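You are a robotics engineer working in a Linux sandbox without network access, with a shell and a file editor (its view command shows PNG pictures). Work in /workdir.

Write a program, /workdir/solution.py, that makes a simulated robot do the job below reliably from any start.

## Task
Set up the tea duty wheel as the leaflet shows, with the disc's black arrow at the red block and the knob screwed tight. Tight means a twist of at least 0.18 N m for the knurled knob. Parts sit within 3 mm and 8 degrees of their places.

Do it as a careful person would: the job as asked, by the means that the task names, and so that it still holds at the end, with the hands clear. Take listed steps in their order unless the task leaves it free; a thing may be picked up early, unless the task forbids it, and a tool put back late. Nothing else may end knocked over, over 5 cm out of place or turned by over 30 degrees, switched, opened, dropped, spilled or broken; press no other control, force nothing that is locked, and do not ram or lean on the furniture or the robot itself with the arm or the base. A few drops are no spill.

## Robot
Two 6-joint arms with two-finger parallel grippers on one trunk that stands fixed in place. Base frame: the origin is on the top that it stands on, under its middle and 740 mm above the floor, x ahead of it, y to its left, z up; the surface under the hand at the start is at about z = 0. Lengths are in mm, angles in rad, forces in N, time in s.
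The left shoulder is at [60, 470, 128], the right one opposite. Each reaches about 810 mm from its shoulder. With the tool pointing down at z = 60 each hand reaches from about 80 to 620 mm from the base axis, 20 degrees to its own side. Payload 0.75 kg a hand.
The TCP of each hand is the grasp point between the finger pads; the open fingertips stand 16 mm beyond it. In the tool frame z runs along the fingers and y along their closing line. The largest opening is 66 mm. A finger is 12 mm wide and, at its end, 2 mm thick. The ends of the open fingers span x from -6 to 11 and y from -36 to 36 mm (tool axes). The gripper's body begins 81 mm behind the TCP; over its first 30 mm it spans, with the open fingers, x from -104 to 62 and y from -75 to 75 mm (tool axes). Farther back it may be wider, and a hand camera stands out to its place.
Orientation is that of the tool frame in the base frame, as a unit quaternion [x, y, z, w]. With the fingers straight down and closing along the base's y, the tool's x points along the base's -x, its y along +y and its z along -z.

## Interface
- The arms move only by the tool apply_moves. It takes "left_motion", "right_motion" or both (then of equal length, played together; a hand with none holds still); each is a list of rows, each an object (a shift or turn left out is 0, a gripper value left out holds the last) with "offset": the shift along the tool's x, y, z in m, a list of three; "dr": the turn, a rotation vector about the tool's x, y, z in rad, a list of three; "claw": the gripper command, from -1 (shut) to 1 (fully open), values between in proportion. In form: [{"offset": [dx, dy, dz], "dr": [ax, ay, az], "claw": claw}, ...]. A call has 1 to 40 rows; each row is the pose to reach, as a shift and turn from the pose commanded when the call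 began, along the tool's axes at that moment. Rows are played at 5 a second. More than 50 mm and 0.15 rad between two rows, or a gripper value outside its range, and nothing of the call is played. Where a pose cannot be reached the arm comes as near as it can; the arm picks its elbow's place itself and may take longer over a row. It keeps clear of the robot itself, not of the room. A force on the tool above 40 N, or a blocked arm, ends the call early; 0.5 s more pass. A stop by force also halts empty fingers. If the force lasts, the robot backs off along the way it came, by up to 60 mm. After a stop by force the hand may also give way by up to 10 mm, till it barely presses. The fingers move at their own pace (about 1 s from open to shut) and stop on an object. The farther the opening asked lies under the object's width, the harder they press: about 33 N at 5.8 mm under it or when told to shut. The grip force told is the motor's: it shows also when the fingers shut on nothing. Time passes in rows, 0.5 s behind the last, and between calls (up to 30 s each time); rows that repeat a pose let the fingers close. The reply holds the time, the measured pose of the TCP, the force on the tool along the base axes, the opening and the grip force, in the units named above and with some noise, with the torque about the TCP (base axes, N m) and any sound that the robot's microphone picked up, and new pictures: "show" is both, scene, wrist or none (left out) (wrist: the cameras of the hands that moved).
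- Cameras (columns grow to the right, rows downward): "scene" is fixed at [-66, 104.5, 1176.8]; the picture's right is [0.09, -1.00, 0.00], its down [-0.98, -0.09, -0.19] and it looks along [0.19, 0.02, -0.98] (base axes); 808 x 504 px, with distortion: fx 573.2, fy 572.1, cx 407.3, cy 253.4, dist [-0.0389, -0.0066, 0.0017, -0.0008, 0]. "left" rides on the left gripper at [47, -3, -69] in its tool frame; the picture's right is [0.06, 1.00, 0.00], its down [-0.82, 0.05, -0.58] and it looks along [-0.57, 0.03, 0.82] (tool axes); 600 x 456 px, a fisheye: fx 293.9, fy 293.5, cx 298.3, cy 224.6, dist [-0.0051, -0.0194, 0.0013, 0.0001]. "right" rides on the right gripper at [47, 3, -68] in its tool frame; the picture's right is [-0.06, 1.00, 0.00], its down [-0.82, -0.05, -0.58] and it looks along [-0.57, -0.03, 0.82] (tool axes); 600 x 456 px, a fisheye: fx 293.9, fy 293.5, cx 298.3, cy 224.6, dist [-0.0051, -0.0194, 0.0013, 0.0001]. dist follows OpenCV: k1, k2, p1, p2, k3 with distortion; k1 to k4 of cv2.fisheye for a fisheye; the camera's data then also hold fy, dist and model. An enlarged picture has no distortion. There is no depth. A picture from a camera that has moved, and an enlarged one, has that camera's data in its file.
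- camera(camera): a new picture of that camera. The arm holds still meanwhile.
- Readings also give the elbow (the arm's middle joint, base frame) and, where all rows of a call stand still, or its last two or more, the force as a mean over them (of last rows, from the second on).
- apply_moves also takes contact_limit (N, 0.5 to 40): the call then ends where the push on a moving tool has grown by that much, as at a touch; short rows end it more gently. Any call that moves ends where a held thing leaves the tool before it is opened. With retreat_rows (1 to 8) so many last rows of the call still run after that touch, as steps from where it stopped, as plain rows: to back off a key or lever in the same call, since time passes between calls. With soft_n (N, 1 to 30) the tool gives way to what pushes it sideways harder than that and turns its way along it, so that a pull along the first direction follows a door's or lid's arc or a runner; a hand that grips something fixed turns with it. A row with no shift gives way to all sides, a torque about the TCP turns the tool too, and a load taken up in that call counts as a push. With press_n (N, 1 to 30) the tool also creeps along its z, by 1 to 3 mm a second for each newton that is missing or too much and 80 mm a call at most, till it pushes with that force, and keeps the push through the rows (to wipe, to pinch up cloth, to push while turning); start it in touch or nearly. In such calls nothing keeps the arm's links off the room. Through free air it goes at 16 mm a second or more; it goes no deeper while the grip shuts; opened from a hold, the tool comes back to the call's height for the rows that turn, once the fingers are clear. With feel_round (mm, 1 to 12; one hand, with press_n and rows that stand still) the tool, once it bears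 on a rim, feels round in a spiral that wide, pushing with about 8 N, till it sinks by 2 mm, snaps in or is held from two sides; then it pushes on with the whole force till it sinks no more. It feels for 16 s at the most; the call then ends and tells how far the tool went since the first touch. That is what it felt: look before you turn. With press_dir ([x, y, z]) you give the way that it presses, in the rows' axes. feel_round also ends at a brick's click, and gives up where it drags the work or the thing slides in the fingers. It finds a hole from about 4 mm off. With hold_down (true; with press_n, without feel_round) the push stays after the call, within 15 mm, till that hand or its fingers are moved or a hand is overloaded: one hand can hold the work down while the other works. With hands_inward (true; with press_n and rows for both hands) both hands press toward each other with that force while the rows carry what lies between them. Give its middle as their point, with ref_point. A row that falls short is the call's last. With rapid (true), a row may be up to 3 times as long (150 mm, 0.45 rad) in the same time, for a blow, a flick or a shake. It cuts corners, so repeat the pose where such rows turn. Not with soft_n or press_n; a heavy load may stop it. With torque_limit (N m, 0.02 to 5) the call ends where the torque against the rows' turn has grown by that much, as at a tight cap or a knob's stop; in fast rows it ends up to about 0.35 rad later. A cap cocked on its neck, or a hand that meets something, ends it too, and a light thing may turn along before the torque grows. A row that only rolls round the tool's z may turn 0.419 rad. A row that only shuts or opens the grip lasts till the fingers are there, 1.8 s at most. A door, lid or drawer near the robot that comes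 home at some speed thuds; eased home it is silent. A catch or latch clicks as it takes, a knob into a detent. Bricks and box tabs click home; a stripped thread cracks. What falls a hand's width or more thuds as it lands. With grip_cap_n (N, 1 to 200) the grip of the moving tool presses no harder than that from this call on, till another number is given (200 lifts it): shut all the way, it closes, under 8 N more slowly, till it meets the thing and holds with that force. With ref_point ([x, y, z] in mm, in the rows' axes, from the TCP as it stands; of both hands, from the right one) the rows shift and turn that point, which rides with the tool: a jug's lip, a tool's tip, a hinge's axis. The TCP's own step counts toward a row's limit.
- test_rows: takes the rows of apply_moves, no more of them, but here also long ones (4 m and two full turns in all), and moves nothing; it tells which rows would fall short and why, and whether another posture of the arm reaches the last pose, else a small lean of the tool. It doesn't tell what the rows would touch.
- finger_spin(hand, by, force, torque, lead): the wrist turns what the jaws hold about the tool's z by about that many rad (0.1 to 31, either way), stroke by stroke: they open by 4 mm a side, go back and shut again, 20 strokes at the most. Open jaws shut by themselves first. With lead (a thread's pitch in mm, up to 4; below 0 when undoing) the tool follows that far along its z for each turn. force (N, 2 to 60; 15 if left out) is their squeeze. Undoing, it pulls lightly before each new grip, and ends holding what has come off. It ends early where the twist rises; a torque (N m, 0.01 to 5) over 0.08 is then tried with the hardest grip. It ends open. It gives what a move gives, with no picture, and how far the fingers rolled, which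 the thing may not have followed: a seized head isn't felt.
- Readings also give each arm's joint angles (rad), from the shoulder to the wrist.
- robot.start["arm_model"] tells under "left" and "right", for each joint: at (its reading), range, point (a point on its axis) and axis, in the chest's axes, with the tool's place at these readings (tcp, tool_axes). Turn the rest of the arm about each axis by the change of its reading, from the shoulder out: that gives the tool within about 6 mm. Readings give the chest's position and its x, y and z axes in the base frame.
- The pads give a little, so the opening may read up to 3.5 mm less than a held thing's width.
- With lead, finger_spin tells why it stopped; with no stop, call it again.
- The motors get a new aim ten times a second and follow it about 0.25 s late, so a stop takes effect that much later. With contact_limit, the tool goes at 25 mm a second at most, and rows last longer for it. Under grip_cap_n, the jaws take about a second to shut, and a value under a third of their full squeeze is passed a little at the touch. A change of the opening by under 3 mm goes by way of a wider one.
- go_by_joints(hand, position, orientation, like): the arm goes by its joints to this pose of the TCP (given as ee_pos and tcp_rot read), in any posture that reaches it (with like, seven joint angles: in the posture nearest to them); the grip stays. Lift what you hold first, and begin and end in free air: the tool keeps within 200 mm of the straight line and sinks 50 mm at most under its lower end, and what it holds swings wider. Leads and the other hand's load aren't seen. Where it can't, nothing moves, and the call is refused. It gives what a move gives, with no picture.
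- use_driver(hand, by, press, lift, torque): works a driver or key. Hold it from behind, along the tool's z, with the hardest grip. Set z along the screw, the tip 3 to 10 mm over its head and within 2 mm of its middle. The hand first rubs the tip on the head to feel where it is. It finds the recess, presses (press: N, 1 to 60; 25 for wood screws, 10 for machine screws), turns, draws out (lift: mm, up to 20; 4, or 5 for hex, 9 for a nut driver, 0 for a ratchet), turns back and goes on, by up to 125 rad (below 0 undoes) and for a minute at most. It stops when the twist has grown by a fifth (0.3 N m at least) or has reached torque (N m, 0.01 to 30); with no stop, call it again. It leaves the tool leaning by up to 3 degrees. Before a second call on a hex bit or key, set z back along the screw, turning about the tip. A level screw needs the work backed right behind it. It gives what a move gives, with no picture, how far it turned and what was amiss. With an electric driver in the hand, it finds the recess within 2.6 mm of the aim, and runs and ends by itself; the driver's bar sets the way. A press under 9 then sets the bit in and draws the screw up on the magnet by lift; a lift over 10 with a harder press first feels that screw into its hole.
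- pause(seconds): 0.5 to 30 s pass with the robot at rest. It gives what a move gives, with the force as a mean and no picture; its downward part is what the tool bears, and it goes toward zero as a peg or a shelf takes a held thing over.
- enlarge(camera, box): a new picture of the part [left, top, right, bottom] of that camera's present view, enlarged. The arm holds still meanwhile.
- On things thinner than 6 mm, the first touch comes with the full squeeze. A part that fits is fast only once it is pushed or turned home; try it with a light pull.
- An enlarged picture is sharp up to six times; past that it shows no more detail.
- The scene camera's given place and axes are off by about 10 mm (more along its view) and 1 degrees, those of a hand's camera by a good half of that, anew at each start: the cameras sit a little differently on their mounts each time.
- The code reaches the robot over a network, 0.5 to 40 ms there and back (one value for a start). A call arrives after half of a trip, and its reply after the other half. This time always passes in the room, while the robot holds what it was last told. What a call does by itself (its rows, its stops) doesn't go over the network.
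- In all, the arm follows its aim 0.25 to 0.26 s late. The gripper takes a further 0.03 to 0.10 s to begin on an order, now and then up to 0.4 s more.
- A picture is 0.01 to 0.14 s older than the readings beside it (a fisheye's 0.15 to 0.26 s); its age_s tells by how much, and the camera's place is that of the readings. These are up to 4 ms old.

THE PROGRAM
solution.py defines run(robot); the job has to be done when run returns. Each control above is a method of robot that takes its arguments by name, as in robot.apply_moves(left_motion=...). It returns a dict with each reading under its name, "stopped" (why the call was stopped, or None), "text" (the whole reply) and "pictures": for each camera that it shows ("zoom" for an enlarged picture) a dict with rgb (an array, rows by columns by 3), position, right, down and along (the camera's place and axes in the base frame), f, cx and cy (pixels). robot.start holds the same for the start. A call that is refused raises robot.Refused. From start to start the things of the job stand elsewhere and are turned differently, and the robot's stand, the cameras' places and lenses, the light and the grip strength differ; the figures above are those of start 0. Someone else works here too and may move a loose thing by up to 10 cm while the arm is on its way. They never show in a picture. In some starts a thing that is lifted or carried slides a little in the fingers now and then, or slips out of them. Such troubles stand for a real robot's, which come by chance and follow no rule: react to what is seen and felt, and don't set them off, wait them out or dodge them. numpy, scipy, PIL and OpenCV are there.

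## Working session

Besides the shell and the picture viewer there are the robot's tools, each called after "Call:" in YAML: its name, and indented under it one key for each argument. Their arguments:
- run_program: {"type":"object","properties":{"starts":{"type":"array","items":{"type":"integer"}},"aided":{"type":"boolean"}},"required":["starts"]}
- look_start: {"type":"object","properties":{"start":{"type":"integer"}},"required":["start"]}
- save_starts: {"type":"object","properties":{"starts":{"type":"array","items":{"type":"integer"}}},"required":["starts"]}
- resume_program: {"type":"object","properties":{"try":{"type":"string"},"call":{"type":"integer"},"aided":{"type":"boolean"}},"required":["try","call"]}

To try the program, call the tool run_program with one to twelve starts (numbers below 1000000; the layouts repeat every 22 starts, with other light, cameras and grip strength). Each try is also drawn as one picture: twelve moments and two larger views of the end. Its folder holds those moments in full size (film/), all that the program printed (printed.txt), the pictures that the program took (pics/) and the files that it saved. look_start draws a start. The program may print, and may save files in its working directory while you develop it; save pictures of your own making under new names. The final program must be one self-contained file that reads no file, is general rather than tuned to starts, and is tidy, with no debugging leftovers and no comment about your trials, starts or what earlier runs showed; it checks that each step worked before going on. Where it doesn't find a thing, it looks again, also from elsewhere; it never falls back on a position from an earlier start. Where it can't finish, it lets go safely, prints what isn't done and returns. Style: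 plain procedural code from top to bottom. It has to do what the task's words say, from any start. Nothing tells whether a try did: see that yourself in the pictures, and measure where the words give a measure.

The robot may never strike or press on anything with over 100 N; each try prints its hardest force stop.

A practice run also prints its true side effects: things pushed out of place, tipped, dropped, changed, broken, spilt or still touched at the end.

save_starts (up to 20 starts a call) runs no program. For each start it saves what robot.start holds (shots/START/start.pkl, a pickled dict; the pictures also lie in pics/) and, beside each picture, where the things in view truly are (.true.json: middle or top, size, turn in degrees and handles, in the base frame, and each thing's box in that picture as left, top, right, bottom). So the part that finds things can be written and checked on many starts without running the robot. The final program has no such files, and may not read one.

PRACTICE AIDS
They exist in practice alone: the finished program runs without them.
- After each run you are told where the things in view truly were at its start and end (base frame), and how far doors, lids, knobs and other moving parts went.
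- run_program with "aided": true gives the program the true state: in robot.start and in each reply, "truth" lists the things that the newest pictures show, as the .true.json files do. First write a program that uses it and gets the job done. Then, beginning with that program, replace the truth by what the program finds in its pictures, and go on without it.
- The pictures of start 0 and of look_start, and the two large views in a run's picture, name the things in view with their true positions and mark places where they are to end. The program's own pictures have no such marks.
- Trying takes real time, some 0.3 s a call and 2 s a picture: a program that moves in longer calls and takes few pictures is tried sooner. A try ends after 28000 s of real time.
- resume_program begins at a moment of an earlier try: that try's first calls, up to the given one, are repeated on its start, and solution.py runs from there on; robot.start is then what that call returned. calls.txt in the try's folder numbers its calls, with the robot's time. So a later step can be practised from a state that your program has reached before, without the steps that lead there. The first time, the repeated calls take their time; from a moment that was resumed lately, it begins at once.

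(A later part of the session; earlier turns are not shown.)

```bash
cd /workdir; cat src/d_find.py src/e_plan.py
```

```text
# ---------------------------------------------------------------- finding the parts

def hue_and_saturation(image):
    rgb = np.exp(image)
    colour = rgb @ np.exp(2j * np.pi / 3 * np.arange(3)).astype(np.complex64)
    return np.angle(colour), abs(colour) / rgb.max(-1)


def has_colour(hue, saturation, name):
    """Where these values have the colour of the named part."""
    middle, tolerance, least = COLOURS[name]
    return (saturation > least) & (abs(wrap(hue - middle * DEG)) < tolerance * DEG)


def distinct(frames, name, count):
    """The first few of these poses that put the part's body in clearly different places."""
    chosen, bodies = [], []
    for frame in frames:
        body = transform(frame, body_points(name))
        if all(norm(body[:, None] - other, axis=2).min(1).max() > 4 for other in bodies) and len(chosen) < count:
            chosen.append(frame)
            bodies.append(body)
    return chosen


def lettering(views, name, frame):
    """The share of a block's top face that is not in its colour; None if no view shows that face."""
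    grid = np.array([[x, y, BLOCK_HEIGHT / 2] for x, y in product(np.linspace(-14, 14, 20), np.linspace(-8, 8, 12))])
    facing = [unit(view.camera[:3, 3] - transform(frame, grid).mean(0)) @ frame[:3, 2] for view in views]
    view = views[np.argmax(facing)]
    pixels = project(view, transform(frame, grid))
    seen = sample(view.free, pixels) > 0
    if max(facing) < 0.08 or seen.mean() < 0.5:
        return None
    values = sample(view.image, pixels)[seen]
    return np.mean(norm(values - np.median(values, 0), axis=1) > 0.6)


def label_side_out(views, name, frame):
    """A block's outline fits either way up; this is the way with the label on its top face."""
    flipped = frame @ turn(Y * np.pi)
    if frame[2, 2] < flipped[2, 2]:
        frame, flipped = flipped, frame
    top, bottom = lettering(views, name, frame), lettering(views, name, flipped)
    if top is not None:
        return frame if top > 0.1 else flipped
    return flipped if bottom is not None and bottom > 0.1 else frame


def fit_part(views, name, near, extent=(15, 15, 20)):
    """The best fit of a part that lies near a point, whichever face is up; None if nothing fits well."""
    best = None
    for face in (0, 2, 4, 3) if name in POCKET_ORDER else (0,):
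        up = BLOCK_NORMALS[face]
        if name in POCKET_ORDER:
            corners = BLOCK_CORNERS[BLOCK_FACES[face]]
            edges = np.vstack([edges_between(corners[k - 1], corners[k], 4, ANY_CHANGE) for k in range(4)])
        else:
            edges = face_edges(name, 20)
        frames = np.concatenate([scatter(near, extent, 15000, lean) for lean in (0, 0.5, 1.0)]) @ align(up, Z)
        for frame in distinct(hunt(views, edges, frames, (2.2, 1.5, 1.0, 0.6), up), name, 3):
            if name in POCKET_ORDER:
                frame = label_side_out(views, name, frame)
            fit = fit_pose(views, lambda eye: part_edges(name, eye), frame, (2, 1.4, 1, 0.7))
            if best is None or fit.score > best.score:
                best = fit
        if best.share > 0.68:
            break
    return best


def looks_right(views, name, fit):
    """Whether a fit is good and has the part's colour."""
    if name in POCKET_ORDER:
        points = np.vstack([BLOCK_CORNERS * size for size in (0.6, 0.7, 0.8, 0.9)] + [circle(12, 0)])
    else:
        points = circle(8.5, ROUND_PARTS[name][1] / 2, 24)
    pixels = [project(view, transform(fit.pose, points)) for view in views]
    values = np.vstack([sample(view.image, spots)[sample(view.free, spots) > 0] for view, spots in zip(views, pixels)])
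    if fit.share < 0.5 or len(values) == 0:
        return False
    shares = {other: has_colour(*hue_and_saturation(values), other).mean() for other in COLOURS}
    if name in COLOURS:
        return shares[name] > max(0.15, max(shares.values()) / 2)
    return name == "disc" or shares["washer"] < 0.5


def field_turn(views, frame):
    """How far the disc is turned in this frame, short of a sixth of a turn, by the lines between its fields."""
    points = np.stack([circle(radius, DISC_FACE, 720) for radius in range(26, 56)])
    lines = np.zeros(720)
    for view in views:
        pixels = project(view, transform(frame, points))
        ridges = gaussian_filter1d(sample(view.image, pixels).mean(2), 2.5, axis=1, order=2, mode="wrap")
        lines += np.sqrt(np.quantile(ridges * (sample(view.free, pixels) > 0), 0.25, axis=0).clip(0))
    return (np.argmax(lines.reshape(6, 120).sum(0)) / 2 - 30) * DEG


def arrow_bearing(views, frame):
    """The angle of the disc's arrow in this frame of the disc; None if no field shows it."""
    bearings = field_turn(views, frame) + np.arange(6) * 60 * DEG
    beside = np.array([[x, y, DISC_FACE] for x in (49, 51) for y in (-17, -14, -11, 11, 14, 17)])
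    fields, darkness = frame @ turn(np.outer(bearings, Z)), np.zeros(6)
    for view in views:
        inner, outer = (project(view, transform(fields, points)) for points in (ARROW_POINTS, beside))
        contrast = np.median(sample(view.image, outer), (1, 2)) - np.quantile(sample(view.image, inner).mean(2), 0.65, axis=1)
        darkness = np.maximum(darkness, contrast * (sample(view.free, inner) > 0).all(1))
    return wrap(bearings[np.argmax(darkness)]) if darkness.max() > 0.3 else None


# Tool position (y toward the arm's side), yaw (toward that side) and pitch in degrees.
SURVEY_VIEWS = [(350, 250, 250, 0, 10), (240, 250, 260, 0, 10), (130, 230, 260, 0, 10), (70, 210, 260, -20, 25),
                (230, 340, 260, -90, 10), (200, 130, 240, -90, 0)]
MAP_POINTS = np.stack(np.meshgrid(np.arange(-200, 560, 2.0), np.arange(-520, 520, 2.0), 13.0, indexing="ij"), -1)[:, :, 0]


def robot_bodies(world):
    """Convex outlines of the robot's post and of the arms' feet."""
    columns = [(np.zeros(3), 48, 40), (np.zeros(3), 30, 230)]
    for arm in world.arms:
        foot = arm.joint_points[0] * [1, 1, 0]
        columns += [(foot, 100, 15), (foot, 65, 200), (foot - X * 110, 60, 100)]
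    return [np.vstack([circle(radius, 0), circle(radius, top)]) + middle for middle, radius, top in columns]


def from_above(view):
    """The view laid out on the map of the table, and how steeply it looks down on each cell."""
    pixels = project(view, MAP_POINTS)
    steepness = unit(view.camera[:3, 3] - MAP_POINTS)[..., 2] - 0.6
    return sample(view.image, pixels), np.float32(np.maximum(steepness, 0) * (sample(view.free, pixels) > 0))


def peaks_of(evidence, least, count):
    """The places on the map where the evidence is strongest, well apart."""
    evidence, places = evidence.copy(), []
    while len(places) < count and evidence.max() > least:
        places.append(MAP_POINTS[np.unravel_index(np.argmax(evidence), evidence.shape)] + Z * 7)
        evidence[distance_to(places[-1]) < 40] = 0
    return places


def board_outline(teal):
    """The corners of the board, counter-clockwise."""
    teal = cv2.morphologyEx(teal, cv2.MORPH_OPEN, np.ones((9, 9)))
    borders = [border for border in cv2.findContours(teal, cv2.RETR_EXTERNAL, cv2.CHAIN_APPROX_NONE)[0]
               if cv2.contourArea(border) > 4000]
    if not borders:
        raise Setback("the work board is not to be seen")
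    cells = np.vstack(borders)[:, 0]
    corners = cv2.boxPoints(cv2.minAreaRect(np.float32(MAP_POINTS[cells[:, 1], cells[:, 0], :2])))
    return cv2.convexHull(corners)[:, 0]


def distance_to(point):
    return norm(MAP_POINTS[..., :2] - point[:2], axis=2)


def blurred(image, millimetres):
    return cv2.GaussianBlur(np.float32(image), (0, 0), millimetres / 2)


def steps_outward(layer, inner, outer):
    """Per cell and direction, how the colour changes from an inner circle round the cell to an outer one."""
    def at(offset):
        return cv2.warpAffine(layer, np.c_[np.eye(2), offset[1::-1] / 2], layer.shape[1::-1], borderMode=cv2.BORDER_REPLICATE)
    return np.array([at(outer * direction) - at(inner * direction) for direction in circle(1, 0, 10)])


def signs_of_parts(layer, on_base):
    """Per part, how much each cell of a view from above looks like it: by colour, as a grey ring, or as a dark hole."""
    layer = blurred(layer, 1.2)
    hue, saturation = hue_and_saturation(layer)
    wood = on_base & (abs(hue - 0.3) < 0.5) & (saturation < WOOD_SATURATION)
    signs = {}
    for name in COLOURS:
        patch, size = has_colour(hue, saturation, name) & ~wood, 7 if name == "washer" else 15
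        signs[name] = np.maximum(blurred(patch, size) - 1.6 * blurred(patch, 3.5 * size), 0)
    hole = steps_outward(layer.mean(2), 0, 8).min(0).clip(0, 1)
    outward = steps_outward(layer, 10.5, 22)
    ring = np.sort(np.maximum(outward.mean(3), 0) + norm(chroma(outward), axis=3), 0)[1].clip(0, 0.5) * 2
    signs["knob"] = hole * np.clip(1 - 4 * sum(signs.values()), 0.1, 1)
    signs["spacer"] = ring * np.clip(2 - 8 * blurred(saturation, 7), 0, 1) * (1 - blurred(hole, 2))
    for name in ("knob", "spacer"):
        signs[name] = blurred(cv2.dilate(signs[name], np.ones((5, 5))), 3)
    return signs


def map_table(world, views):
    """Note the board's outline, its free room, and where the loose parts seem to be. All views vote, as some glare."""
    layers, weights = map(np.array, zip(*map(from_above, views)))
    mosaic, seen = np.take_along_axis(layers, weights.argmax(0)[None, ..., None], 0)[0], weights.any(0)
    teal = np.uint8((norm(chroma(blurred(mosaic, 2)) - BOARD_CHROMA, axis=2) < 0.14) & seen)
    world.board = board_outline(teal)
    world.free_board = 2 * cv2.distanceTransform(cv2.medianBlur(teal, 5), cv2.DIST_L2, 5)
    usable = seen & (MAP_POINTS[..., 0] < world.board[:, 0].max() - 5)
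    usable &= np.minimum(*(distance_to(arm.joint_points[0]) for arm in world.arms)) < 620
    for name in world.placed:
        usable &= distance_to((world.base @ seat(name))[:3, 3]) > (34 if name in POCKET_ORDER else 0)
    on_base = distance_to(world.base[:3, 3]) < BASE_RADIUS + 15
    signs = [signs_of_parts(layer, on_base) for layer in layers]
    weights = np.array([cv2.erode(weight, np.ones((5, 5))) for weight in weights]) ** 2
    weights *= usable / np.maximum(weights.sum(0), 0.01)
    rim = edges_round(DISC_RADIUS, DISC_FACE, 40, ANY_CHANGE)
    disc = hunt(views, rim, scatter(np.array([180, 0, 22]), [300, 440, 20], 60000), (5, 3, 2))[0][:3, 3]
    places, claimed = {"disc": [disc]}, on_base | (distance_to(disc) < DISC_RADIUS + 5)
    for name in POCKET_ORDER + ["washer", "knob", "spacer"]:
        evidence = sum(weight * sign[name] for weight, sign in zip(weights, signs))
        places[name] = peaks_of(evidence * np.where(claimed & (name in RINGS), 0.25, 1), 0.03, 4)
        for place in places[name][:1]:
            claimed |= distance_to(place) < (30 if name in POCKET_ORDER else 16)
    world.places = {name: [] if name in world.placed else spots for name, spots in places.items()}


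def survey(world):
    """Look over the whole table with both hands."""
    views = []
    for arm in sorted(world.arms, key=lambda arm: arm is not world.active):
        bring_into_play(arm)
        set_opening(arm, WIDEST_OPENING)
        for x, y, z, yaw, pitch in SURVEY_VIEWS:
            path = route(arm, hand_down([x, y * arm.sign, z], yaw * arm.sign * DEG, pitch * DEG))
            if path:
                follow(arm, path)
                views.append(without(take_view(arm), robot_bodies(world)))
    map_table(world, views)


def look_poses(arm, point):
    """Poses that point the fingers at a place from some way off, the handiest first."""
    outward = unit((point - arm.joint_points[0]) * [1, 1, 0])
    sideways, options = np.cross(Z, outward), []
    for lean, yaw in product((0, 15, -15, 30, -30, 42), np.arange(-180, 180, 30)):
        tool = shift(point) @ turn(sideways * lean * DEG) @ hand_down(Z * 78, yaw * DEG)
        if in_range(arm, tool, 0.55) and clearance(arm.world, transform(tool, hand_points(WIDEST_OPENING)), 15) > 12:
            options.append((abs(lean) / 10 + abs(joints_for(arm, tool)[5] - arm.joints[5]), len(options), tool))
    return [tool for _, _, tool in sorted(options)]


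def look_at(arm, name, point):
    """Yields two enlarged views of a place, from different sides."""
    views = []
    for _ in range(2):
        travel(arm, [tool for tool in look_poses(arm, point)
                     if all(norm((tool @ arm.mount - view.camera)[:3, 3]) > 70 for view in views)])
        views.append(take_closeup(arm, point, 85 if name == "disc" else 52))
        yield views[-1]


def locate(world, name):
    """Go and look at a part with the nearer arm; returns that arm and the part's pose."""
    for fresh in (False, True):
        if fresh:
            survey(world)
        while world.places[name]:
            place = world.places[name][0]
            arm = world.taker.get(name) or min(world.arms, key=lambda arm: norm(place - arm.joint_points[0]))
            bring_into_play(arm)
            set_opening(arm, WIDEST_OPENING)
            world.places[name] = world.places[name][1:]
            world.taker.pop(name, None)
            views = list(look_at(arm, name, place))
            fit = fit_part(views, name, place)
            bearing = arrow_bearing(views, fit.pose) if name == "disc" else 0.0
            if looks_right(views, name, fit) and bearing is not None:
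                world.places[name] = [fit.pose[:3, 3]]
                return arm, fit.pose @ turn(Z * bearing)
            if not fresh:
                break
    raise Setback("it is not to be found")


# ---------------------------------------------------------------- planning a grasp

def depth_on_board(world, points):
    """How far inside the board's outline these points lie."""
    sides = unit(np.roll(world.board, -1, 0) - world.board)
    return ((points[..., None, :2] - world.board) * sides[:, ::-1] * [-1, 1]).sum(-1).min(-1)


def clearance(world, points, margin, loose=()):
    """The least height of the points over table, board, wheel and the named loose parts, all widened by the margin."""
    middle = world.base[:3, 3]
    columns = [(middle, BASE_RADIUS, BASE_TOP), (middle, HOLE_RADIUS, BASE_TOP + POST_HEIGHT)]
    spots = {name: world.places[name][0] for name in loose if world.places[name]}
    spots.update({name: (middle + Z * (BASE_TOP - middle[2])) + world.base[:3, :3] @ seat(name)[:3, 3] for name in world.placed})
    for name, spot in spots.items():
        radius, height = ROUND_PARTS.get(name, (20, BLOCK_HEIGHT))
        columns += [(spot, radius, spot[2] + height / 2)] + [(spot, DISC_RADIUS, spot[2] + DISC_FACE)] * (name == "disc")
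    surface = BOARD_TOP * (depth_on_board(world, points) > -margin)
    for spot, radius, top in columns:
        surface = np.maximum(surface, top * (norm(points[..., :2] - spot[:2], axis=-1) < radius + margin))
    at_leaflet = (points[..., 0] > world.board[:, 0].max() - margin) & (points[..., 1] > LEAFLET_SIDE)
    return (points[..., 2] - np.maximum(surface, LEAFLET_TOP * at_leaflet)).min(-1)


def holds_for(name):
    """The ways to hold a part: its pose in the tool frame, its width there, and whether it can go in like that."""
    holds = []
    if name in POCKET_ORDER:
        for spin, pitch in product((0, 90, 180, 270), range(-180, 180, 9)):
            across = spin % 180 == 0
            grip = hand_down([0, 0, 0], spin * DEG, pitch * DEG) @ shift(Z * (0.5 if across else 4) - FINGER_TIP)
            holds.append(SimpleNamespace(pose=inv(grip), width=30 if across else 52, final=across and abs(pitch) < 30,
                                         cost=abs(pitch) / 12 if across and abs(pitch) < 30 else 2 * (not across)))
        return holds
    radius, height = ROUND_PARTS[name]
    lowest = {"disc": DISC_FACE + 2.5, "knob": 3.5 - height / 2}.get(name, 2.3 - height / 2)
    for spin, pitch in product(range(0, 360, 15), range(-20, 21, 10) if name == "disc" else range(-50, 51, 10)):
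        tip = FINGER_TIP * [name != "knob" or pitch != 0, 1, 1]
        grip = hand_down(Z * (lowest + 5 * abs(np.sin(pitch * DEG))), spin * DEG, pitch * DEG) @ shift(-tip)
        holds.append(SimpleNamespace(pose=inv(grip), width=2 * radius, final=abs(pitch) <= (0 if name == "knob" else 20),
                                     cost=abs(pitch) / 8))
    return holds


def grasps_for(arm, name, frame):
    """The grasps that keep the hand off everything fixed, the best first. A block rights itself in askew fingers."""
    world, grasps = arm.world, []
    foot = transform(frame, body_points(name))[:, 2].min()
    misjudged = min((foot - level for level in (0, BOARD_TOP, BASE_TOP)), key=abs)
    others = [other for other in world.places if other != name]
    for hold, askew in product(holds_for(name), (0, 12, -12, 24, -24) if name in POCKET_ORDER else (0,)):
        tool = frame @ inv(hold.pose) @ shift(FINGER_TIP) @ turn(X * askew * DEG) @ shift(-FINGER_TIP)
        opening = min(hold.width + 13 + abs(askew) / 4, WIDEST_OPENING)
        points = transform(tool, hand_points(opening)) - Z * np.clip(misjudged, -5, 5)
        if tool[2, 2] < -0.55 and clearance(world, points, -3) > 0.5:
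            crowding = 3 * (clearance(world, points, 5) < 0.5) + sum(clearance(world, points, gap, others) < 0 for gap in (0, 5, 10))
            cost = hold.cost + abs(askew) / 6 + crowding + np.arccos(min(-tool[2, 2], 1)) * 2
            grasps.append(SimpleNamespace(tool=tool, hold=hold, opening=opening, cost=cost))
    grasps = [grasp for grasp in grasps if in_range(arm, grasp.tool)]
    for grasp in grasps:
        grasp.cost += abs(joints_for(arm, grasp.tool)[5]) / 8
    return sorted(grasps, key=lambda grasp: grasp.cost)


def backed_off(tool, distance=APPROACH):
    return tool @ shift(-Z * distance)


def seat_poses(arm, name, hold):
    """The tool poses that put a part held like this in its place; a ring may go on at any turn."""
    place = arm.world.base @ seat(name)
    tools = [place @ turn(Z * spin * DEG) @ inv(hold) for spin in (range(0, 360, 30) if name in RINGS else (0,))]
    return sorted(tools, key=lambda tool: abs(wrap(heading(tool) - np.pi + 60 * DEG * arm.sign)))


def reachable_seat(arm, name, hold):
    """The first of those poses that this arm can come down to from above; else None."""
    for tool in seat_poses(arm, name, hold):
        if route(arm, shift(Z * (entry_depth(name) + 15)) @ tool, tool):
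            return tool
    return None


def entry_depth(name):
    """How far a part goes down from where it enters its pocket or meets the post."""
    if name in POCKET_ORDER:
        return POCKET_DEPTH
    return POST_HEIGHT - seat(name)[2, 3] + ROUND_PARTS[name][1] / 2


def free_spots(world, arms, name):
    """Clear places on the board that these arms reach well, the best first."""
    room = (DISC_RADIUS if name == "disc" else 30) + 12
    spots = MAP_POINTS[::5, ::5].reshape(-1, 3) * [1, 1, 0] + Z * BOARD_TOP
    cramped = np.maximum(room - world.free_board[::5, ::5].ravel(), 0)
    cost = sum(((norm(spots - arm.joint_points[0] * [1, 1, 0], axis=1) - 380) / 100) ** 2 for arm in arms)
    cost += cramped + np.maximum(250 - spots[:, 0], 0) / 30 + norm(spots - world.base[:3, 3], axis=1) / 200
    cost += 100 * (norm((spots - world.base[:3, 3])[:, :2], axis=1) < BASE_RADIUS + room)
    chosen = []
    for spot in spots[np.argsort(cost)[:300]]:
        if len(chosen) < 3 and all(norm(spot - other) > 50 for other in chosen):
            chosen.append(spot)
    return chosen


def resting_pose(arm, name, hold, up, spots):
    """A tool pose that stands the held part on one of the spots with this side up, or nearly so; else None."""
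    world, options = arm.world, []
    level = align(up, Z) @ inv(hold)
    lean = np.arccos(np.clip(-level[2, 2], -1, 1))
    ease = min(max(lean - 25 * DEG, 0), 20 * DEG) if name in POCKET_ORDER else 0
    level = turn(unit(np.cross(level[:3, 2], -Z)) * ease) @ level
    level = shift(-Z * transform(level @ hold, body_points(name))[:, 2].min()) @ level
    others = [other for other in world.places if other != name]
    for (rank, spot), spin in product(enumerate(spots), range(0, 360, 30)):
        tool = shift(spot) @ turn(Z * spin * DEG) @ level
        if (tool[2, 2] < -0.55 and clearance(world, transform(tool, hand_points(WIDEST_OPENING)), 5, others) > 0.5
                and in_range(arm, tool)):
            joints = joints_for(arm, tool)
            options.append((rank + abs(joints[5]) / 3 + abs(joints[3]) + abs(joints[2] - 1.3) / 2, len(options), tool))
    return next((tool for _, _, tool in sorted(options)[:8] if route(arm, shift(Z * 40) @ tool, tool)), None)


def plan_move(arm, name, frame):
    """A grasp, the path to it, and where to set the part down for a new grasp (None if it goes straight in)."""
    world = arm.world
    grasps = grasps_for(arm, name, frame)
    for grasp in [grasp for grasp in grasps if grasp.hold.final][:40]:
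        if reachable_seat(arm, name, grasp.hold.pose) is not None:
            path = route(arm, backed_off(grasp.tool), grasp.tool)
            if path:
                return grasp, path, None
    plain = [hold.pose for hold in holds_for(name) if hold.final and hold.cost == 0]
    other = next(other for other in world.arms if other is not arm)
    hand_over = all(reachable_seat(arm, name, hold) is None for hold in plain)
    spots = free_spots(world, world.arms if hand_over else [arm], name)
    sides = BLOCK_NORMALS[[0, 3, 5, 4]] if name in POCKET_ORDER and frame[2, 2] < -0.5 else [Z]
    for up in sides:
        for grasp in grasps:
            rest = resting_pose(arm, name, grasp.hold.pose, up, spots)
            path = rest is not None and route(arm, backed_off(grasp.tool), grasp.tool)
            if path:
                world.taker[name] = other if hand_over else arm
                return grasp, path, SimpleNamespace(up=up, spots=spots)
    world.taker[name] = other
    raise Setback(f"the {arm.side} hand cannot get at it")
```

```bash
cd /workdir; cat src/f_handle.py src/g_main.py; cat dev/hook.py; cat dev/rp.py; cat mk py dev/ed.py
```

```text
# ---------------------------------------------------------------- handling the parts

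def closeup_of(arm, name, frame):
    return take_closeup(arm, frame[:3, 3], 85 if name == "disc" else 45)


def refit(view, name, frame, spread):
    """Fit a part to one view, from a pose that is nearly right."""
    return fit_pose([view], lambda eye: part_edges(name, eye), frame, (3, 2, 1.4, 1, 0.7), spread)


def pick_up(arm, name, frame, grasp, path):
    """Take a last look from just above the part, then grip and lift it."""
    follow(arm, path)
    set_opening(arm, grasp.opening)
    view = closeup_of(arm, name, frame)
    fit = refit(view, name, frame, (0.01, 0.01, 0.01, 3, 3, 3))
    eye = view.camera[:3, 3]
    ray = fit.pose[:3, 3] - eye
    correction = eye + ray * (frame[2, 3] - eye[2]) / ray[2] - frame[:3, 3]
    if not looks_right([view], name, fit) or norm(correction) > 6:
        raise Setback("it is no longer where it was")
    tool = shift(correction) @ grasp.tool
    glide(arm, backed_off(tool, 22))
    for _ in range(2):
        glide(arm, tool, touching=True)
        if abs(difference(tool, tool_pose(arm))[5]) < 1:
            break
    if difference(tool, tool_pose(arm))[5] < -3:
        raise Setback("the fingers came down on something")
    reached = tool_pose(arm)
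    set_opening(arm, 0)
    if not grasp.hold.width * 0.6 < arm.opening < grasp.hold.width + 2:
        raise Setback("the fingers did not get hold of it")
    off_aim = difference(tool, reached)[3:] * [1, 0, 1]
    arm.holding = SimpleNamespace(name=name, pose=shift(-off_aim) @ grasp.hold.pose, opening=arm.opening)
    glide(arm, backed_off(reached, 30) if reached[2, 2] > -0.9 else shift(Z * 30) @ reached)


def measure_hold(arm):
    """Find how the part sits in the fingers now."""
    held = arm.holding
    view = closeup_of(arm, held.name, tool_pose(arm) @ held.pose)
    if arm.opening < held.opening - 5:
        raise Setback("it has slipped out of the fingers")
    expected = view.tool @ held.pose
    spread = np.r_[0.02 + 0.2 * abs(held.pose[1, :3]), 3, 3, 3]
    fit = refit(view, held.name, expected, spread)
    if fit.share < 0.6:
        slides = np.array([[0, pitch * DEG, 0, x, 0, z] for pitch, x, z in
                           product(range(-24, 25, 4), range(-10, 11, 2), range(-4, 11, 2))])
        frames = view.tool @ shift(FINGER_TIP) @ nudge(slides) @ shift(-FINGER_TIP) @ held.pose
        edges = part_edges(held.name, (inv(expected) @ view.camera)[:3, 3])[::2]
        frames = hunt([view], edges, frames, (1.2,), expected[2, :3])
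        fit = max([fit] + [refit(view, held.name, frame, spread) for frame in frames[:8]], key=lambda fit: fit.score)
    if fit.share < 0.4:
        raise Setback("it cannot be made out in the fingers")
    held.pose = inv(view.tool) @ fit.pose @ turn(Z * (field_turn([view], fit.pose) if held.name == "disc" else 0))


def without_post(view, world, radius=4, foot=0, top=POST_HEIGHT):
    return without(view, [transform(world.base, np.vstack([circle(radius, foot), circle(radius, top)]))])


def fit_base(arm, placed):
    """The base's pose as seen from where the hand is, with these parts on it."""
    world = arm.world
    view = take_view(arm)
    if arm.holding:
        view = without(view, [transform(view.tool @ arm.holding.pose, body_points(arm.holding.name))])
    level = shift([*world.base[:2, 3], BASE_TOP]) @ turn(Z * heading(world.base))
    fit = fit_pose([without_post(view, world)], lambda eye: base_edges(eye, placed), level, (4, 2.5, 1.5, 1.2),
                   (0.002, 0.002, 0.1, 20, 20, 0.5))
    if fit.share < 0.55:
        fit = hunt_base(view, level[:3, 3], [110, 110, 5], heading(level), placed)
    if fit.share < 0.55 or fit.count < 25:
        raise Setback("the wheel base cannot be made out")
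    return fit.pose


def hover(arm, tool, name):
    """Go near the tool pose, to where the hand camera sees the wheel past the held part."""
    inward = unit((arm.joint_points[0] - tool[:3, 3]) * [1, 1, 0])
    if name == "disc":
        steps = [side * tool[:3, 1] * 185 + Z * 70 for side in sorted((1, -1), key=lambda side: -side * tool[:3, 1] @ inward)]
    else:
        steps = [inward * nearer - tool[:3, 0] * [1, 1, 0] * back for nearer in (0, 30, 60) for back in (42, 20)]
    goals = [lifted_clear(arm, shift(step + Z * 42) @ tool) for step in steps]
    travel(arm, [goal for goal in goals if in_range(arm, goal, 0.5)] + goals)


def height_over(arm, tool):
    return tool_pose(arm)[2, 3] - tool[2, 3]


def seated_pose(arm):
    tool = reachable_seat(arm, arm.holding.name, arm.holding.pose)
    if tool is None:
        raise Setback("it cannot be brought to its place as it is held")
    return tool


def bring_over_seat(arm):
    """Find the base and bring the held part over its pocket or the post; returns the pose it is to have."""
    world, name = arm.world, arm.holding.name
    hover(arm, seated_pose(arm), name)
    measure_hold(arm)
    base = fit_base(arm, world.placed)
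    moved = norm((base - world.base)[:2, 3]) > 5
    if name != "disc" or moved:
        world.base = base
    tool = seated_pose(arm)
    above = shift(Z * (entry_depth(name) + 14)) @ tool
    if norm((above - tool_pose(arm))[:2, 3]) > 90:
        travel(arm, [lifted_clear(arm, above)])
    else:
        glide(arm, shift(Z * max(0, height_over(arm, above))) @ above)
    glide(arm, above)
    return tool @ arm.holding.pose


def release(arm):
    """Open the fingers a little and draw them back."""
    set_opening(arm, min(arm.opening + 12, WIDEST_OPENING))
    arm.world.places[arm.holding.name] = [(tool_pose(arm) @ arm.holding.pose)[:3, 3]]
    arm.holding = None
    glide(arm, backed_off(tool_pose(arm), APPROACH))


def enter(arm, place, depth):
    """Lower the held part until it has entered; where it catches, lift it and try again, then a little aside."""
    for miss in [np.zeros(3)] * 2 + list(circle(1.5, 0, 5)) + list(circle(3, 0, 8)):
        measure_hold(arm)
        tool = shift(miss) @ place @ inv(arm.holding.pose)
        for height in (8, 3):
            glide(arm, shift(Z * (depth + height)) @ tool)
        for push in (6, 9):
            glide(arm, shift(Z * (depth - push)) @ tool, touching=True)
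            if height_over(arm, tool) < depth - 3.5:
                return tool
        glide(arm, shift(Z * (depth + 14)) @ tool)
    raise Setback("it does not go in")


def put_in_place(arm):
    """Lower the held part into its pocket or over the post, and let go of it there."""
    name = arm.holding.name
    tool = enter(arm, bring_over_seat(arm), entry_depth(name))
    if name == "knob":
        roll(arm, WRIST_SWING - wrist_angle(arm), 0.2, torque_limit=0.15)
    else:
        for push in (0.5, 3, 6):
            if height_over(arm, tool) > 1:
                glide(arm, shift(-Z * push) @ tool, touching=True)
        if height_over(arm, tool) > 3:
            raise Setback("it sticks on the way down")
    release(arm)


def set_down(arm, up, spots):
    """Stand the held part on the board."""
    tool = resting_pose(arm, arm.holding.name, arm.holding.pose, up, spots)
    if tool is None:
        raise Setback("there is no place to set it down")
    travel(arm, [shift(Z * 40) @ tool])
    glide(arm, shift(Z * 8) @ tool)
    glide(arm, shift(-Z * 2) @ tool, touching=True)
    release(arm)


def inspect(arm, name):
    """How far a part on the wheel is from its seat, as rotation vector and shift; None if it is not seen there."""
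    world, views = arm.world, []
    for view in look_at(arm, name, (world.base @ seat(name))[:3, 3]):
        world.base = fit_base(arm, list({*world.placed, name}))
        if name == "disc":
            view = without_post(view, world, 13, seat("washer")[2, 3] - 4, POST_HEIGHT + 13)
        elif name != "knob":
            view = without_post(view, world)
        views.append(SimpleNamespace(**{**vars(view), "camera": inv(world.base) @ view.camera}))
    fits = [fit_pose(views, lambda eye: part_edges(name, eye), shift(Z * height) @ seat(name), (3, 2, 1.4, 1, 0.7))
            for height in (0, 4, 8)]
    fit = max(fits, key=lambda fit: fit.score)
    error = difference(seat(name), fit.pose)
    bearing = arrow_bearing(views, fit.pose) if name == "disc" else 0.0
    if bearing is None or not looks_right(views, name, fit):
        return None
    error[2] = 0 if name in RINGS else wrap(error[2] + bearing)
    return error


def fetch(world, name):
    """Find a part and put it in its place, or set it down where it can be taken better."""
    arm, frame = locate(world, name)
    if name == "knob" and near_seat(world, name) and tilt(frame) < 10 * DEG:
        return
    if name == "disc":
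        travel(arm, look_poses(arm, world.base[:3, 3] + Z * 20))
        world.base = fit_base(arm, world.placed)
    grasp, path, rest = plan_move(arm, name, frame)
    pick_up(arm, name, frame, grasp, path)
    if rest:
        measure_hold(arm)
        set_down(arm, rest.up, rest.spots)
    else:
        put_in_place(arm)


def near_seat(world, name):
    """Whether the part was last seen or let go at its place on the wheel."""
    return any(norm((place - (world.base @ seat(name))[:3, 3])[:2]) < 7 for place in world.places[name][:1])


# ---------------------------------------------------------------- turning the parts on the post

def on_post(arm, name, height, wrist):
    """The tool pose that grips the knob or the disc's hub at this height over its seat, with the wrist at this angle."""
    lowest = DISC_FACE + 3 if name == "disc" else 1.5 - ROUND_PARTS[name][1] / 2
    level = BASE_TOP + seat(name)[2, 3] + lowest + height + FINGER_TIP[2]
    tool = hand_down([*arm.world.base[:2, 3], level], -90 * DEG * arm.sign)
    return tool @ turn(Z * (wrist - joints_for(arm, tool)[5] * arm.wrist_sense))


def come_down(arm, name, tool):
    """Lower the open fingers round a part on the post."""
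    set_opening(arm, 2 * ROUND_PARTS[name][0] + 14)
    travel(arm, [lifted_clear(arm, tool)])
    glide(arm, lifted_clear(arm, tool))
    glide(arm, backed_off(tool, 5))


def grip_on_post(arm, name, tool):
    glide(arm, tool, touching=True)
    set_opening(arm, 0)
    if abs(arm.opening - 2 * ROUND_PARTS[name][0]) > 4:
        raise Setback(f"the fingers did not get hold of the {name}")


def let_go(arm, tool):
    """Take the arm's weight off the post and open the fingers."""
    glide(arm, tool @ turn(Z * difference(tool, tool_pose(arm))[2]), touching=True)
    set_opening(arm, arm.opening + 12)


def turn_on_post(arm, name, height, angle):
    """Turn the disc or the knob clockwise by an angle."""
    tool = on_post(arm, name, height, -angle / 2)
    come_down(arm, name, tool)
    grip_on_post(arm, name, tool)
    roll(arm, angle, 0.1)
    let_go(arm, tool)
    rise(arm, APPROACH)


def screw_down(arm, height):
    """Turn the knob stroke by stroke until it twice resists the wanted twist; returns whether it does."""
    tight = False
    come_down(arm, "knob", on_post(arm, "knob", height, -WRIST_SWING))
    for _ in range(14):
        tool = on_post(arm, "knob", height, -WRIST_SWING)
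        roll(arm, -WRIST_SWING - wrist_angle(arm), 0.4)
        grip_on_post(arm, "knob", tool)
        if roll(arm, 2 * WRIST_SWING - 1.2, 0.12, torque_limit=0.1):
            tight = roll(arm, 1.1, 0.03, torque_limit=TIGHT_TWIST) and roll(arm, 0.4, 0.02, torque_limit=TIGHT_TWIST)
        let_go(arm, tool)
        height = max(0, height - THREAD_PITCH * (wrist_angle(arm) + WRIST_SWING) / (2 * np.pi))
        if tight:
            break
    rise(arm, APPROACH)
    return tight


def fasten(world, height):
    """Work toward a tight knob with the arrow at the red block; returns True once both are seen to hold."""
    arm = world.active
    error = inspect(arm, "disc")
    if error is None:
        raise Setback("the arrow cannot be made out")
    if world.tight:
        if height < 2.5 and abs(error[2]) < 5.5 * DEG:
            return True
        world.tight, world.drag = False, np.clip(world.drag + error[2], -0.5, 0.5)
        turn_on_post(arm, "knob", height, -3.5)
    elif abs(error[2] + world.drag) > 3 * DEG:
        turn_on_post(arm, "disc", 0, wrap(error[2] + world.drag))
    else:
        world.tight = screw_down(arm, max(height, 0))
    return False


# ---------------------------------------------------------------- the job

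def recover(arm):
    """After a setback, end up with an empty, open hand in free air."""
    world, held = arm.world, arm.holding
    if held and arm.opening > held.opening - 5:
        try:
            rise(arm, max(0, 110 - tool_pose(arm)[2, 3]), touching=True)
            set_down(arm, Z, free_spots(world, [arm], held.name))
        except Setback as trouble:
            print(f"{held.name}: {trouble}")
    if held and arm.holding:
        world.places[held.name] = []
    arm.holding = None
    set_opening(arm, WIDEST_OPENING)
    try:
        glide(arm, backed_off(tool_pose(arm), np.clip(125 - tool_pose(arm)[2, 3], 5, 70)))
    except Setback as trouble:
        print(trouble)


def advance(world, name):
    """Do the next thing that a part needs; returns True once it is seen to sit as it should."""
    error = inspect(world.active, name) if near_seat(world, name) else None
    highest = 12 if name == "knob" else 2.2
    if (error is None or norm(error[3:5]) > 2.5 or not -3 < error[5] < highest
            or norm(error[:2] if name == "disc" else error[:3]) > 6 * DEG):
        fetch(world, name)
    elif name == "knob":
        return fasten(world, error[5])
    elif name == "disc" and abs(error[2]) > 3 * DEG:
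        turn_on_post(world.active, name, 0, error[2])
    else:
        return True
    return False


def prepare(world, _):
    park(world.arms[1])
    calibrate(world)
    survey(world)
    return True


def persist(world, step, name, tries):
    """Repeat a step until it reports that it is done."""
    for _ in range(tries):
        try:
            if step(world, name):
                return True
        except (Setback, world.active.robot.Refused) as trouble:
            print(f"{name}: {trouble}")
            recover(world.active)
    return False


def run(robot):
    world = SimpleNamespace(base=shift([210, 0, BASE_TOP]), placed=[], places={}, taker={}, tight=False, drag=0.0)
    world.arms = [make_arm(robot, side, world) for side in ("right", "left")]
    world.active = world.arms[0]
    if persist(world, prepare, "first look", 3):
        for name in BLOCK_STEPS + POST_STEPS:
            if not persist(world, advance, name, 14):
                break
            world.placed.append(name)
            world.places[name] = []
    try:
        park(world.active)
    except Setback as trouble:
        print(trouble)
    missing = [name for name in BLOCK_STEPS + POST_STEPS if name not in world.placed]
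    print("Not done: " + ", ".join(missing) if missing else "The wheel is set up.")


# ================================================================ DEV HOOK (not in final program)
import pickle as _pk, time as _t, traceback as _tb, copy as _cp, os as _os
_LOG=[];_N=[0];_W=[None];_F=[None]
def dbg(*a):
    s=f'[{_N[0]}] '+' '.join(np.array2string(x,precision=2,suppress_small=True,max_line_width=200) if isinstance(x,np.ndarray) else (f'{x:.2f}' if isinstance(x,(float,np.floating)) else str(x)) for x in a)
    if _F[0]: _F[0].write(s+'\n');_F[0].flush()
def _slim(r):
    r=dict(r)
    if 'pictures' in r: r['pictures']={k:{a:b for a,b in p.items() if a!='rgb'} for k,p in r['pictures'].items()}
    return r
class _Rec:
    def __init__(s,r): s._r=r;s.start=r.start;s.Refused=r.Refused
    def __getattr__(s,n):
        def f(**k):
            r=getattr(s._r,n)(**k);_N[0]+=1;_LOG.append((n,k,_slim(r)))
            if r.get('stopped'):dbg('STOPPED',n,r['stopped'])
            return r
        return f
def _d6(d):return np.r_[d[:3]/DEG,d[3:]]
def _wrapf(name,after):
    g=globals();f=g[name]
    def w(*a,**k):
        t=_t.process_time();r=f(*a,**k)
        try:after(r,_t.process_time()-t,*a,**k)
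        except Exception as e:dbg('hookerr',name,repr(e))
        return r
    g[name]=w
def _state(world):
    w={k:v for k,v in vars(world).items() if k not in('arms','active','taker')}
    return _cp.deepcopy(dict(n=_N[0],w=w,active=world.active.side,arms=[{k:v for k,v in vars(a).items() if k not in('robot','world')} for a in world.arms]))
def _restore(robot,st):
    world=SimpleNamespace(**{**dict(tight=False,drag=0.0),**st['w']},taker={})
    world.arms=[SimpleNamespace(**{**dict(cast=np.zeros(3,np.float32),wrist_sense=-a['sign']),**a},robot=robot,world=world) for a in st['arms']]
    world.active=[a for a in world.arms if a.side==st['active']][0];return world
_ST={}
def _ck(tag,world):_ST[tag]=_state(world);dbg('CHECKPOINT',tag)
_wrapf('hunt_base',lambda r,t,*a,**k:dbg('hunt_base',r.share,r.count,r.pose[:3,3],heading(r.pose)/DEG,t))
_wrapf('solve_calibration',lambda r,t,arms,s:dbg('cal',r,arms[0].world.base[:3,3],t))
_wrapf('calibrate',lambda r,t,w:_ck('cal',w))
_wrapf('survey',lambda r,t,w:(dbg('survey',t,{k:[tuple(int(x) for x in p[:2]) for p in v] for k,v in w.places.items()}),'survey' in _ST or _ck('survey',w)))
_wrapf('fit_part',lambda r,t,v,name,near,*a:dbg('fit_part',name,r.share,r.count,r.pose[:3,3],'near',near,'tilt',tilt(r.pose)/DEG,t))
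_wrapf('refit',lambda r,t,v,name,fr,*a:dbg('  refit',name,r.share,r.count,_d6(difference(fr,r.pose))))
_wrapf('plan_move',lambda r,t,arm,name,fr:dbg('plan',arm.side,name,'cost',r[0].cost,'w',r[0].hold.width,'holdtilt',180-tilt(r[0].hold.pose)/DEG,'tooltilt',180-tilt(r[0].tool)/DEG,'rest',r[2] and r[2].spots[0],t))
_wrapf('glide',lambda r,t,arm,goal,touching=False,**k:touching and dbg('  touch',_d6(difference(goal,tool_pose(arm)))))
_wrapf('pick_up',lambda r,t,arm,*a:dbg('picked',arm.opening))
_wrapf('fit_base',lambda r,t,arm,*a:dbg('  base',r[:3,3],heading(r)/DEG,tilt(r)/DEG,_FP[0]))
_FP=[0]
_wrapf('fit_pose',lambda r,t,*a:_FP.__setitem__(0,f'share {r.share:.2f} {r.count}'))
_wrapf('release',lambda r,t,arm:dbg('released'))
_wrapf('persist',lambda r,t,w,step,name,n:(dbg('INSTALLED',name,r,t),_ck(name,w)))
_wrapf('inspect',lambda r,t,arm,name:dbg('inspect',name,None if r is None else _d6(r),_FP[0]))
_wrapf('roll',lambda r,t,arm,a,s,**k:dbg('  roll',a,r,'q',arm.joints[5],tool_pose(arm)[:3,3],arm.opening,[_LOG[-1][2].get(arm.side+k) for k in('_gripper_force','_wrist_torque','_ft_force')],[l for l in _LOG[-1][2]['text'].split(chr(10)) if 'sound' in l or 'heard' in l]))
_wrapf('fetch',lambda r,t,w,name:_ck(name+'_put',w))
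_wrapf('screw_down',lambda r,t,arm,h:dbg('SCREWED',r))
_print=print
def print(*a):dbg('PRINT',*a);_print(*a)
_run=run
def run(robot,body=None):
    _F[0]=open('dbg.txt','w');t=_t.time();start=_slim(robot.start)
    try:(body or globals().get('BODY') or _run)(_Rec(robot))
    except Exception:
        dbg(_tb.format_exc());_print(_tb.format_exc()[-900:])
    _pk.dump(dict(start=start,log=_LOG,st=_ST),open('log.pkl','wb'))
    _print('calls',_N[0],'wall',round(_t.time()-t),'cpu',round(_t.process_time()))
def resumed(robot,run_name,tag):
    import glob
    st=_pk.load(open(glob.glob(f'/workdir/runs/{run_name}*')[0]+'/log.pkl','rb'))['st'][tag]
    world=_restore(robot,st);_ST['start']=st=dict(st,n=0);return world
"""Replay of a recorded run with a mock robot."""
import sys,os,time,pickle,glob,json,numpy as np,cv2
from PIL import Image
sys.path.insert(0,'/workdir/dev')
from mont import mont
SRC=os.environ.get('SRC')
exec(open(SRC).read() if SRC else ''.join(open(f).read() for f in sorted(glob.glob('/workdir/src/*.py')))+open('/workdir/dev/hook.py').read())
_F[0]=sys.stdout
class Run:
    Refused=RuntimeError
    def __init__(s,name):
        s.dir=glob.glob(f'/workdir/runs/{name}*')[0];D=pickle.load(open(s.dir+'/log.pkl','rb'));s.log=[None]+D['log'];s.st=D['st'];s.start=D['start'];s.n=0
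        F=sorted([f for f in glob.glob(s.dir+'/pics/*.png') if not os.path.basename(f).startswith('000_')],key=lambda f:int(os.path.basename(f).split('_')[0]))
        P=[n for n in range(1,len(s.log)) if s.log[n][2].get('pictures')];s.file=dict(zip(P[::-1],F[::-1]));s.pics=P
        for k,p in s.start.get('pictures',{}).items():p['rgb']=np.zeros((456,600,3),np.uint8)
    def reply(s,n):
        r=dict(s.log[n][2])
        if r.get('pictures'):
            r['pictures']={k:dict(p,rgb=np.array(Image.open(s.file[n]).convert('RGB'))) for k,p in r['pictures'].items()}
        return r
    def world(s,tag):
        s.n=_N[0]=s.st[tag]['n'];return _restore(s,_cp.deepcopy(s.st[tag]))
    def side(s,n):
        k=s.log[n][1];return k.get('camera') or k.get('hand') or ('left' if 'left_motion' in k else 'right')
    def view(s,w,n):
        arm=[a for a in w.arms if a.side==s.side(n)][0]
        m=n
        while arm.side+'_gripper_width' not in s.log[m][2]:m-=1
        take_readings(arm,s.log[m][2]);return make_view(arm,list(s.reply(n)['pictures'].values())[0])
    def __getattr__(s,name):
        def f(**k):
            s.n+=1;_N[0]=s.n
            assert s.log[s.n][0]==name,(s.n,name,s.log[s.n][0])
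            return s.reply(s.n)
        return f
def rgb(view,mask=True):
    im=np.clip(np.exp(view.image)-8,0,255)
    if mask:im=np.where(view.free[...,None]>0,im,im*.6+[0,0,90])
    return np.ascontiguousarray(im.astype(np.uint8))
def show(fit,k=0,s=1):
    f=fit.found[k];im=cv2.resize(rgb(f.view),None,fx=s,fy=s,interpolation=cv2.INTER_CUBIC);o=sum(len(g.weight) for g in fit.found[:k])
    for p,m,v in zip(project(f.view,transform(fit.pose,f.points)),fit.matched[o:],f.visible):
        if v:cv2.circle(im,tuple(int(x) for x in (p+.5)*s),2,(0,255,0) if m else (255,0,255),-1)
    return im
np.set_printoptions(precision=2,suppress=True,linewidth=200)
#!/bin/bash
# ./mk [extra files]: dev build
cd /workdir; cat src/*.py dev/hook.py "$@" > solution.py; python3 -m pyflakes solution.py 2>/dev/null; python3 -c "import ast;ast.parse(open('solution.py').read())"
#!/bin/bash
cd /workdir; PYTHONPATH=$PYTHONPATH:/workdir/dev exec python3 "$@"
def sub(f,a,b,cnt=1):
    f='/workdir/'+f;s=open(f).read();assert a in s,(f,a);open(f,'w').write(s.replace(a,b,cnt))
def between(f,start,end,new):
    f='/workdir/'+f;s=open(f).read();i=s.index(start);j=s.index(end,i) if end else len(s);open(f,'w').write(s[:i]+new+s[j:])
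A,B,C,D,E,F,G=['src/'+x+'.py' for x in 'a_head b_motion c_view d_find e_plan f_handle g_main'.split()]
```

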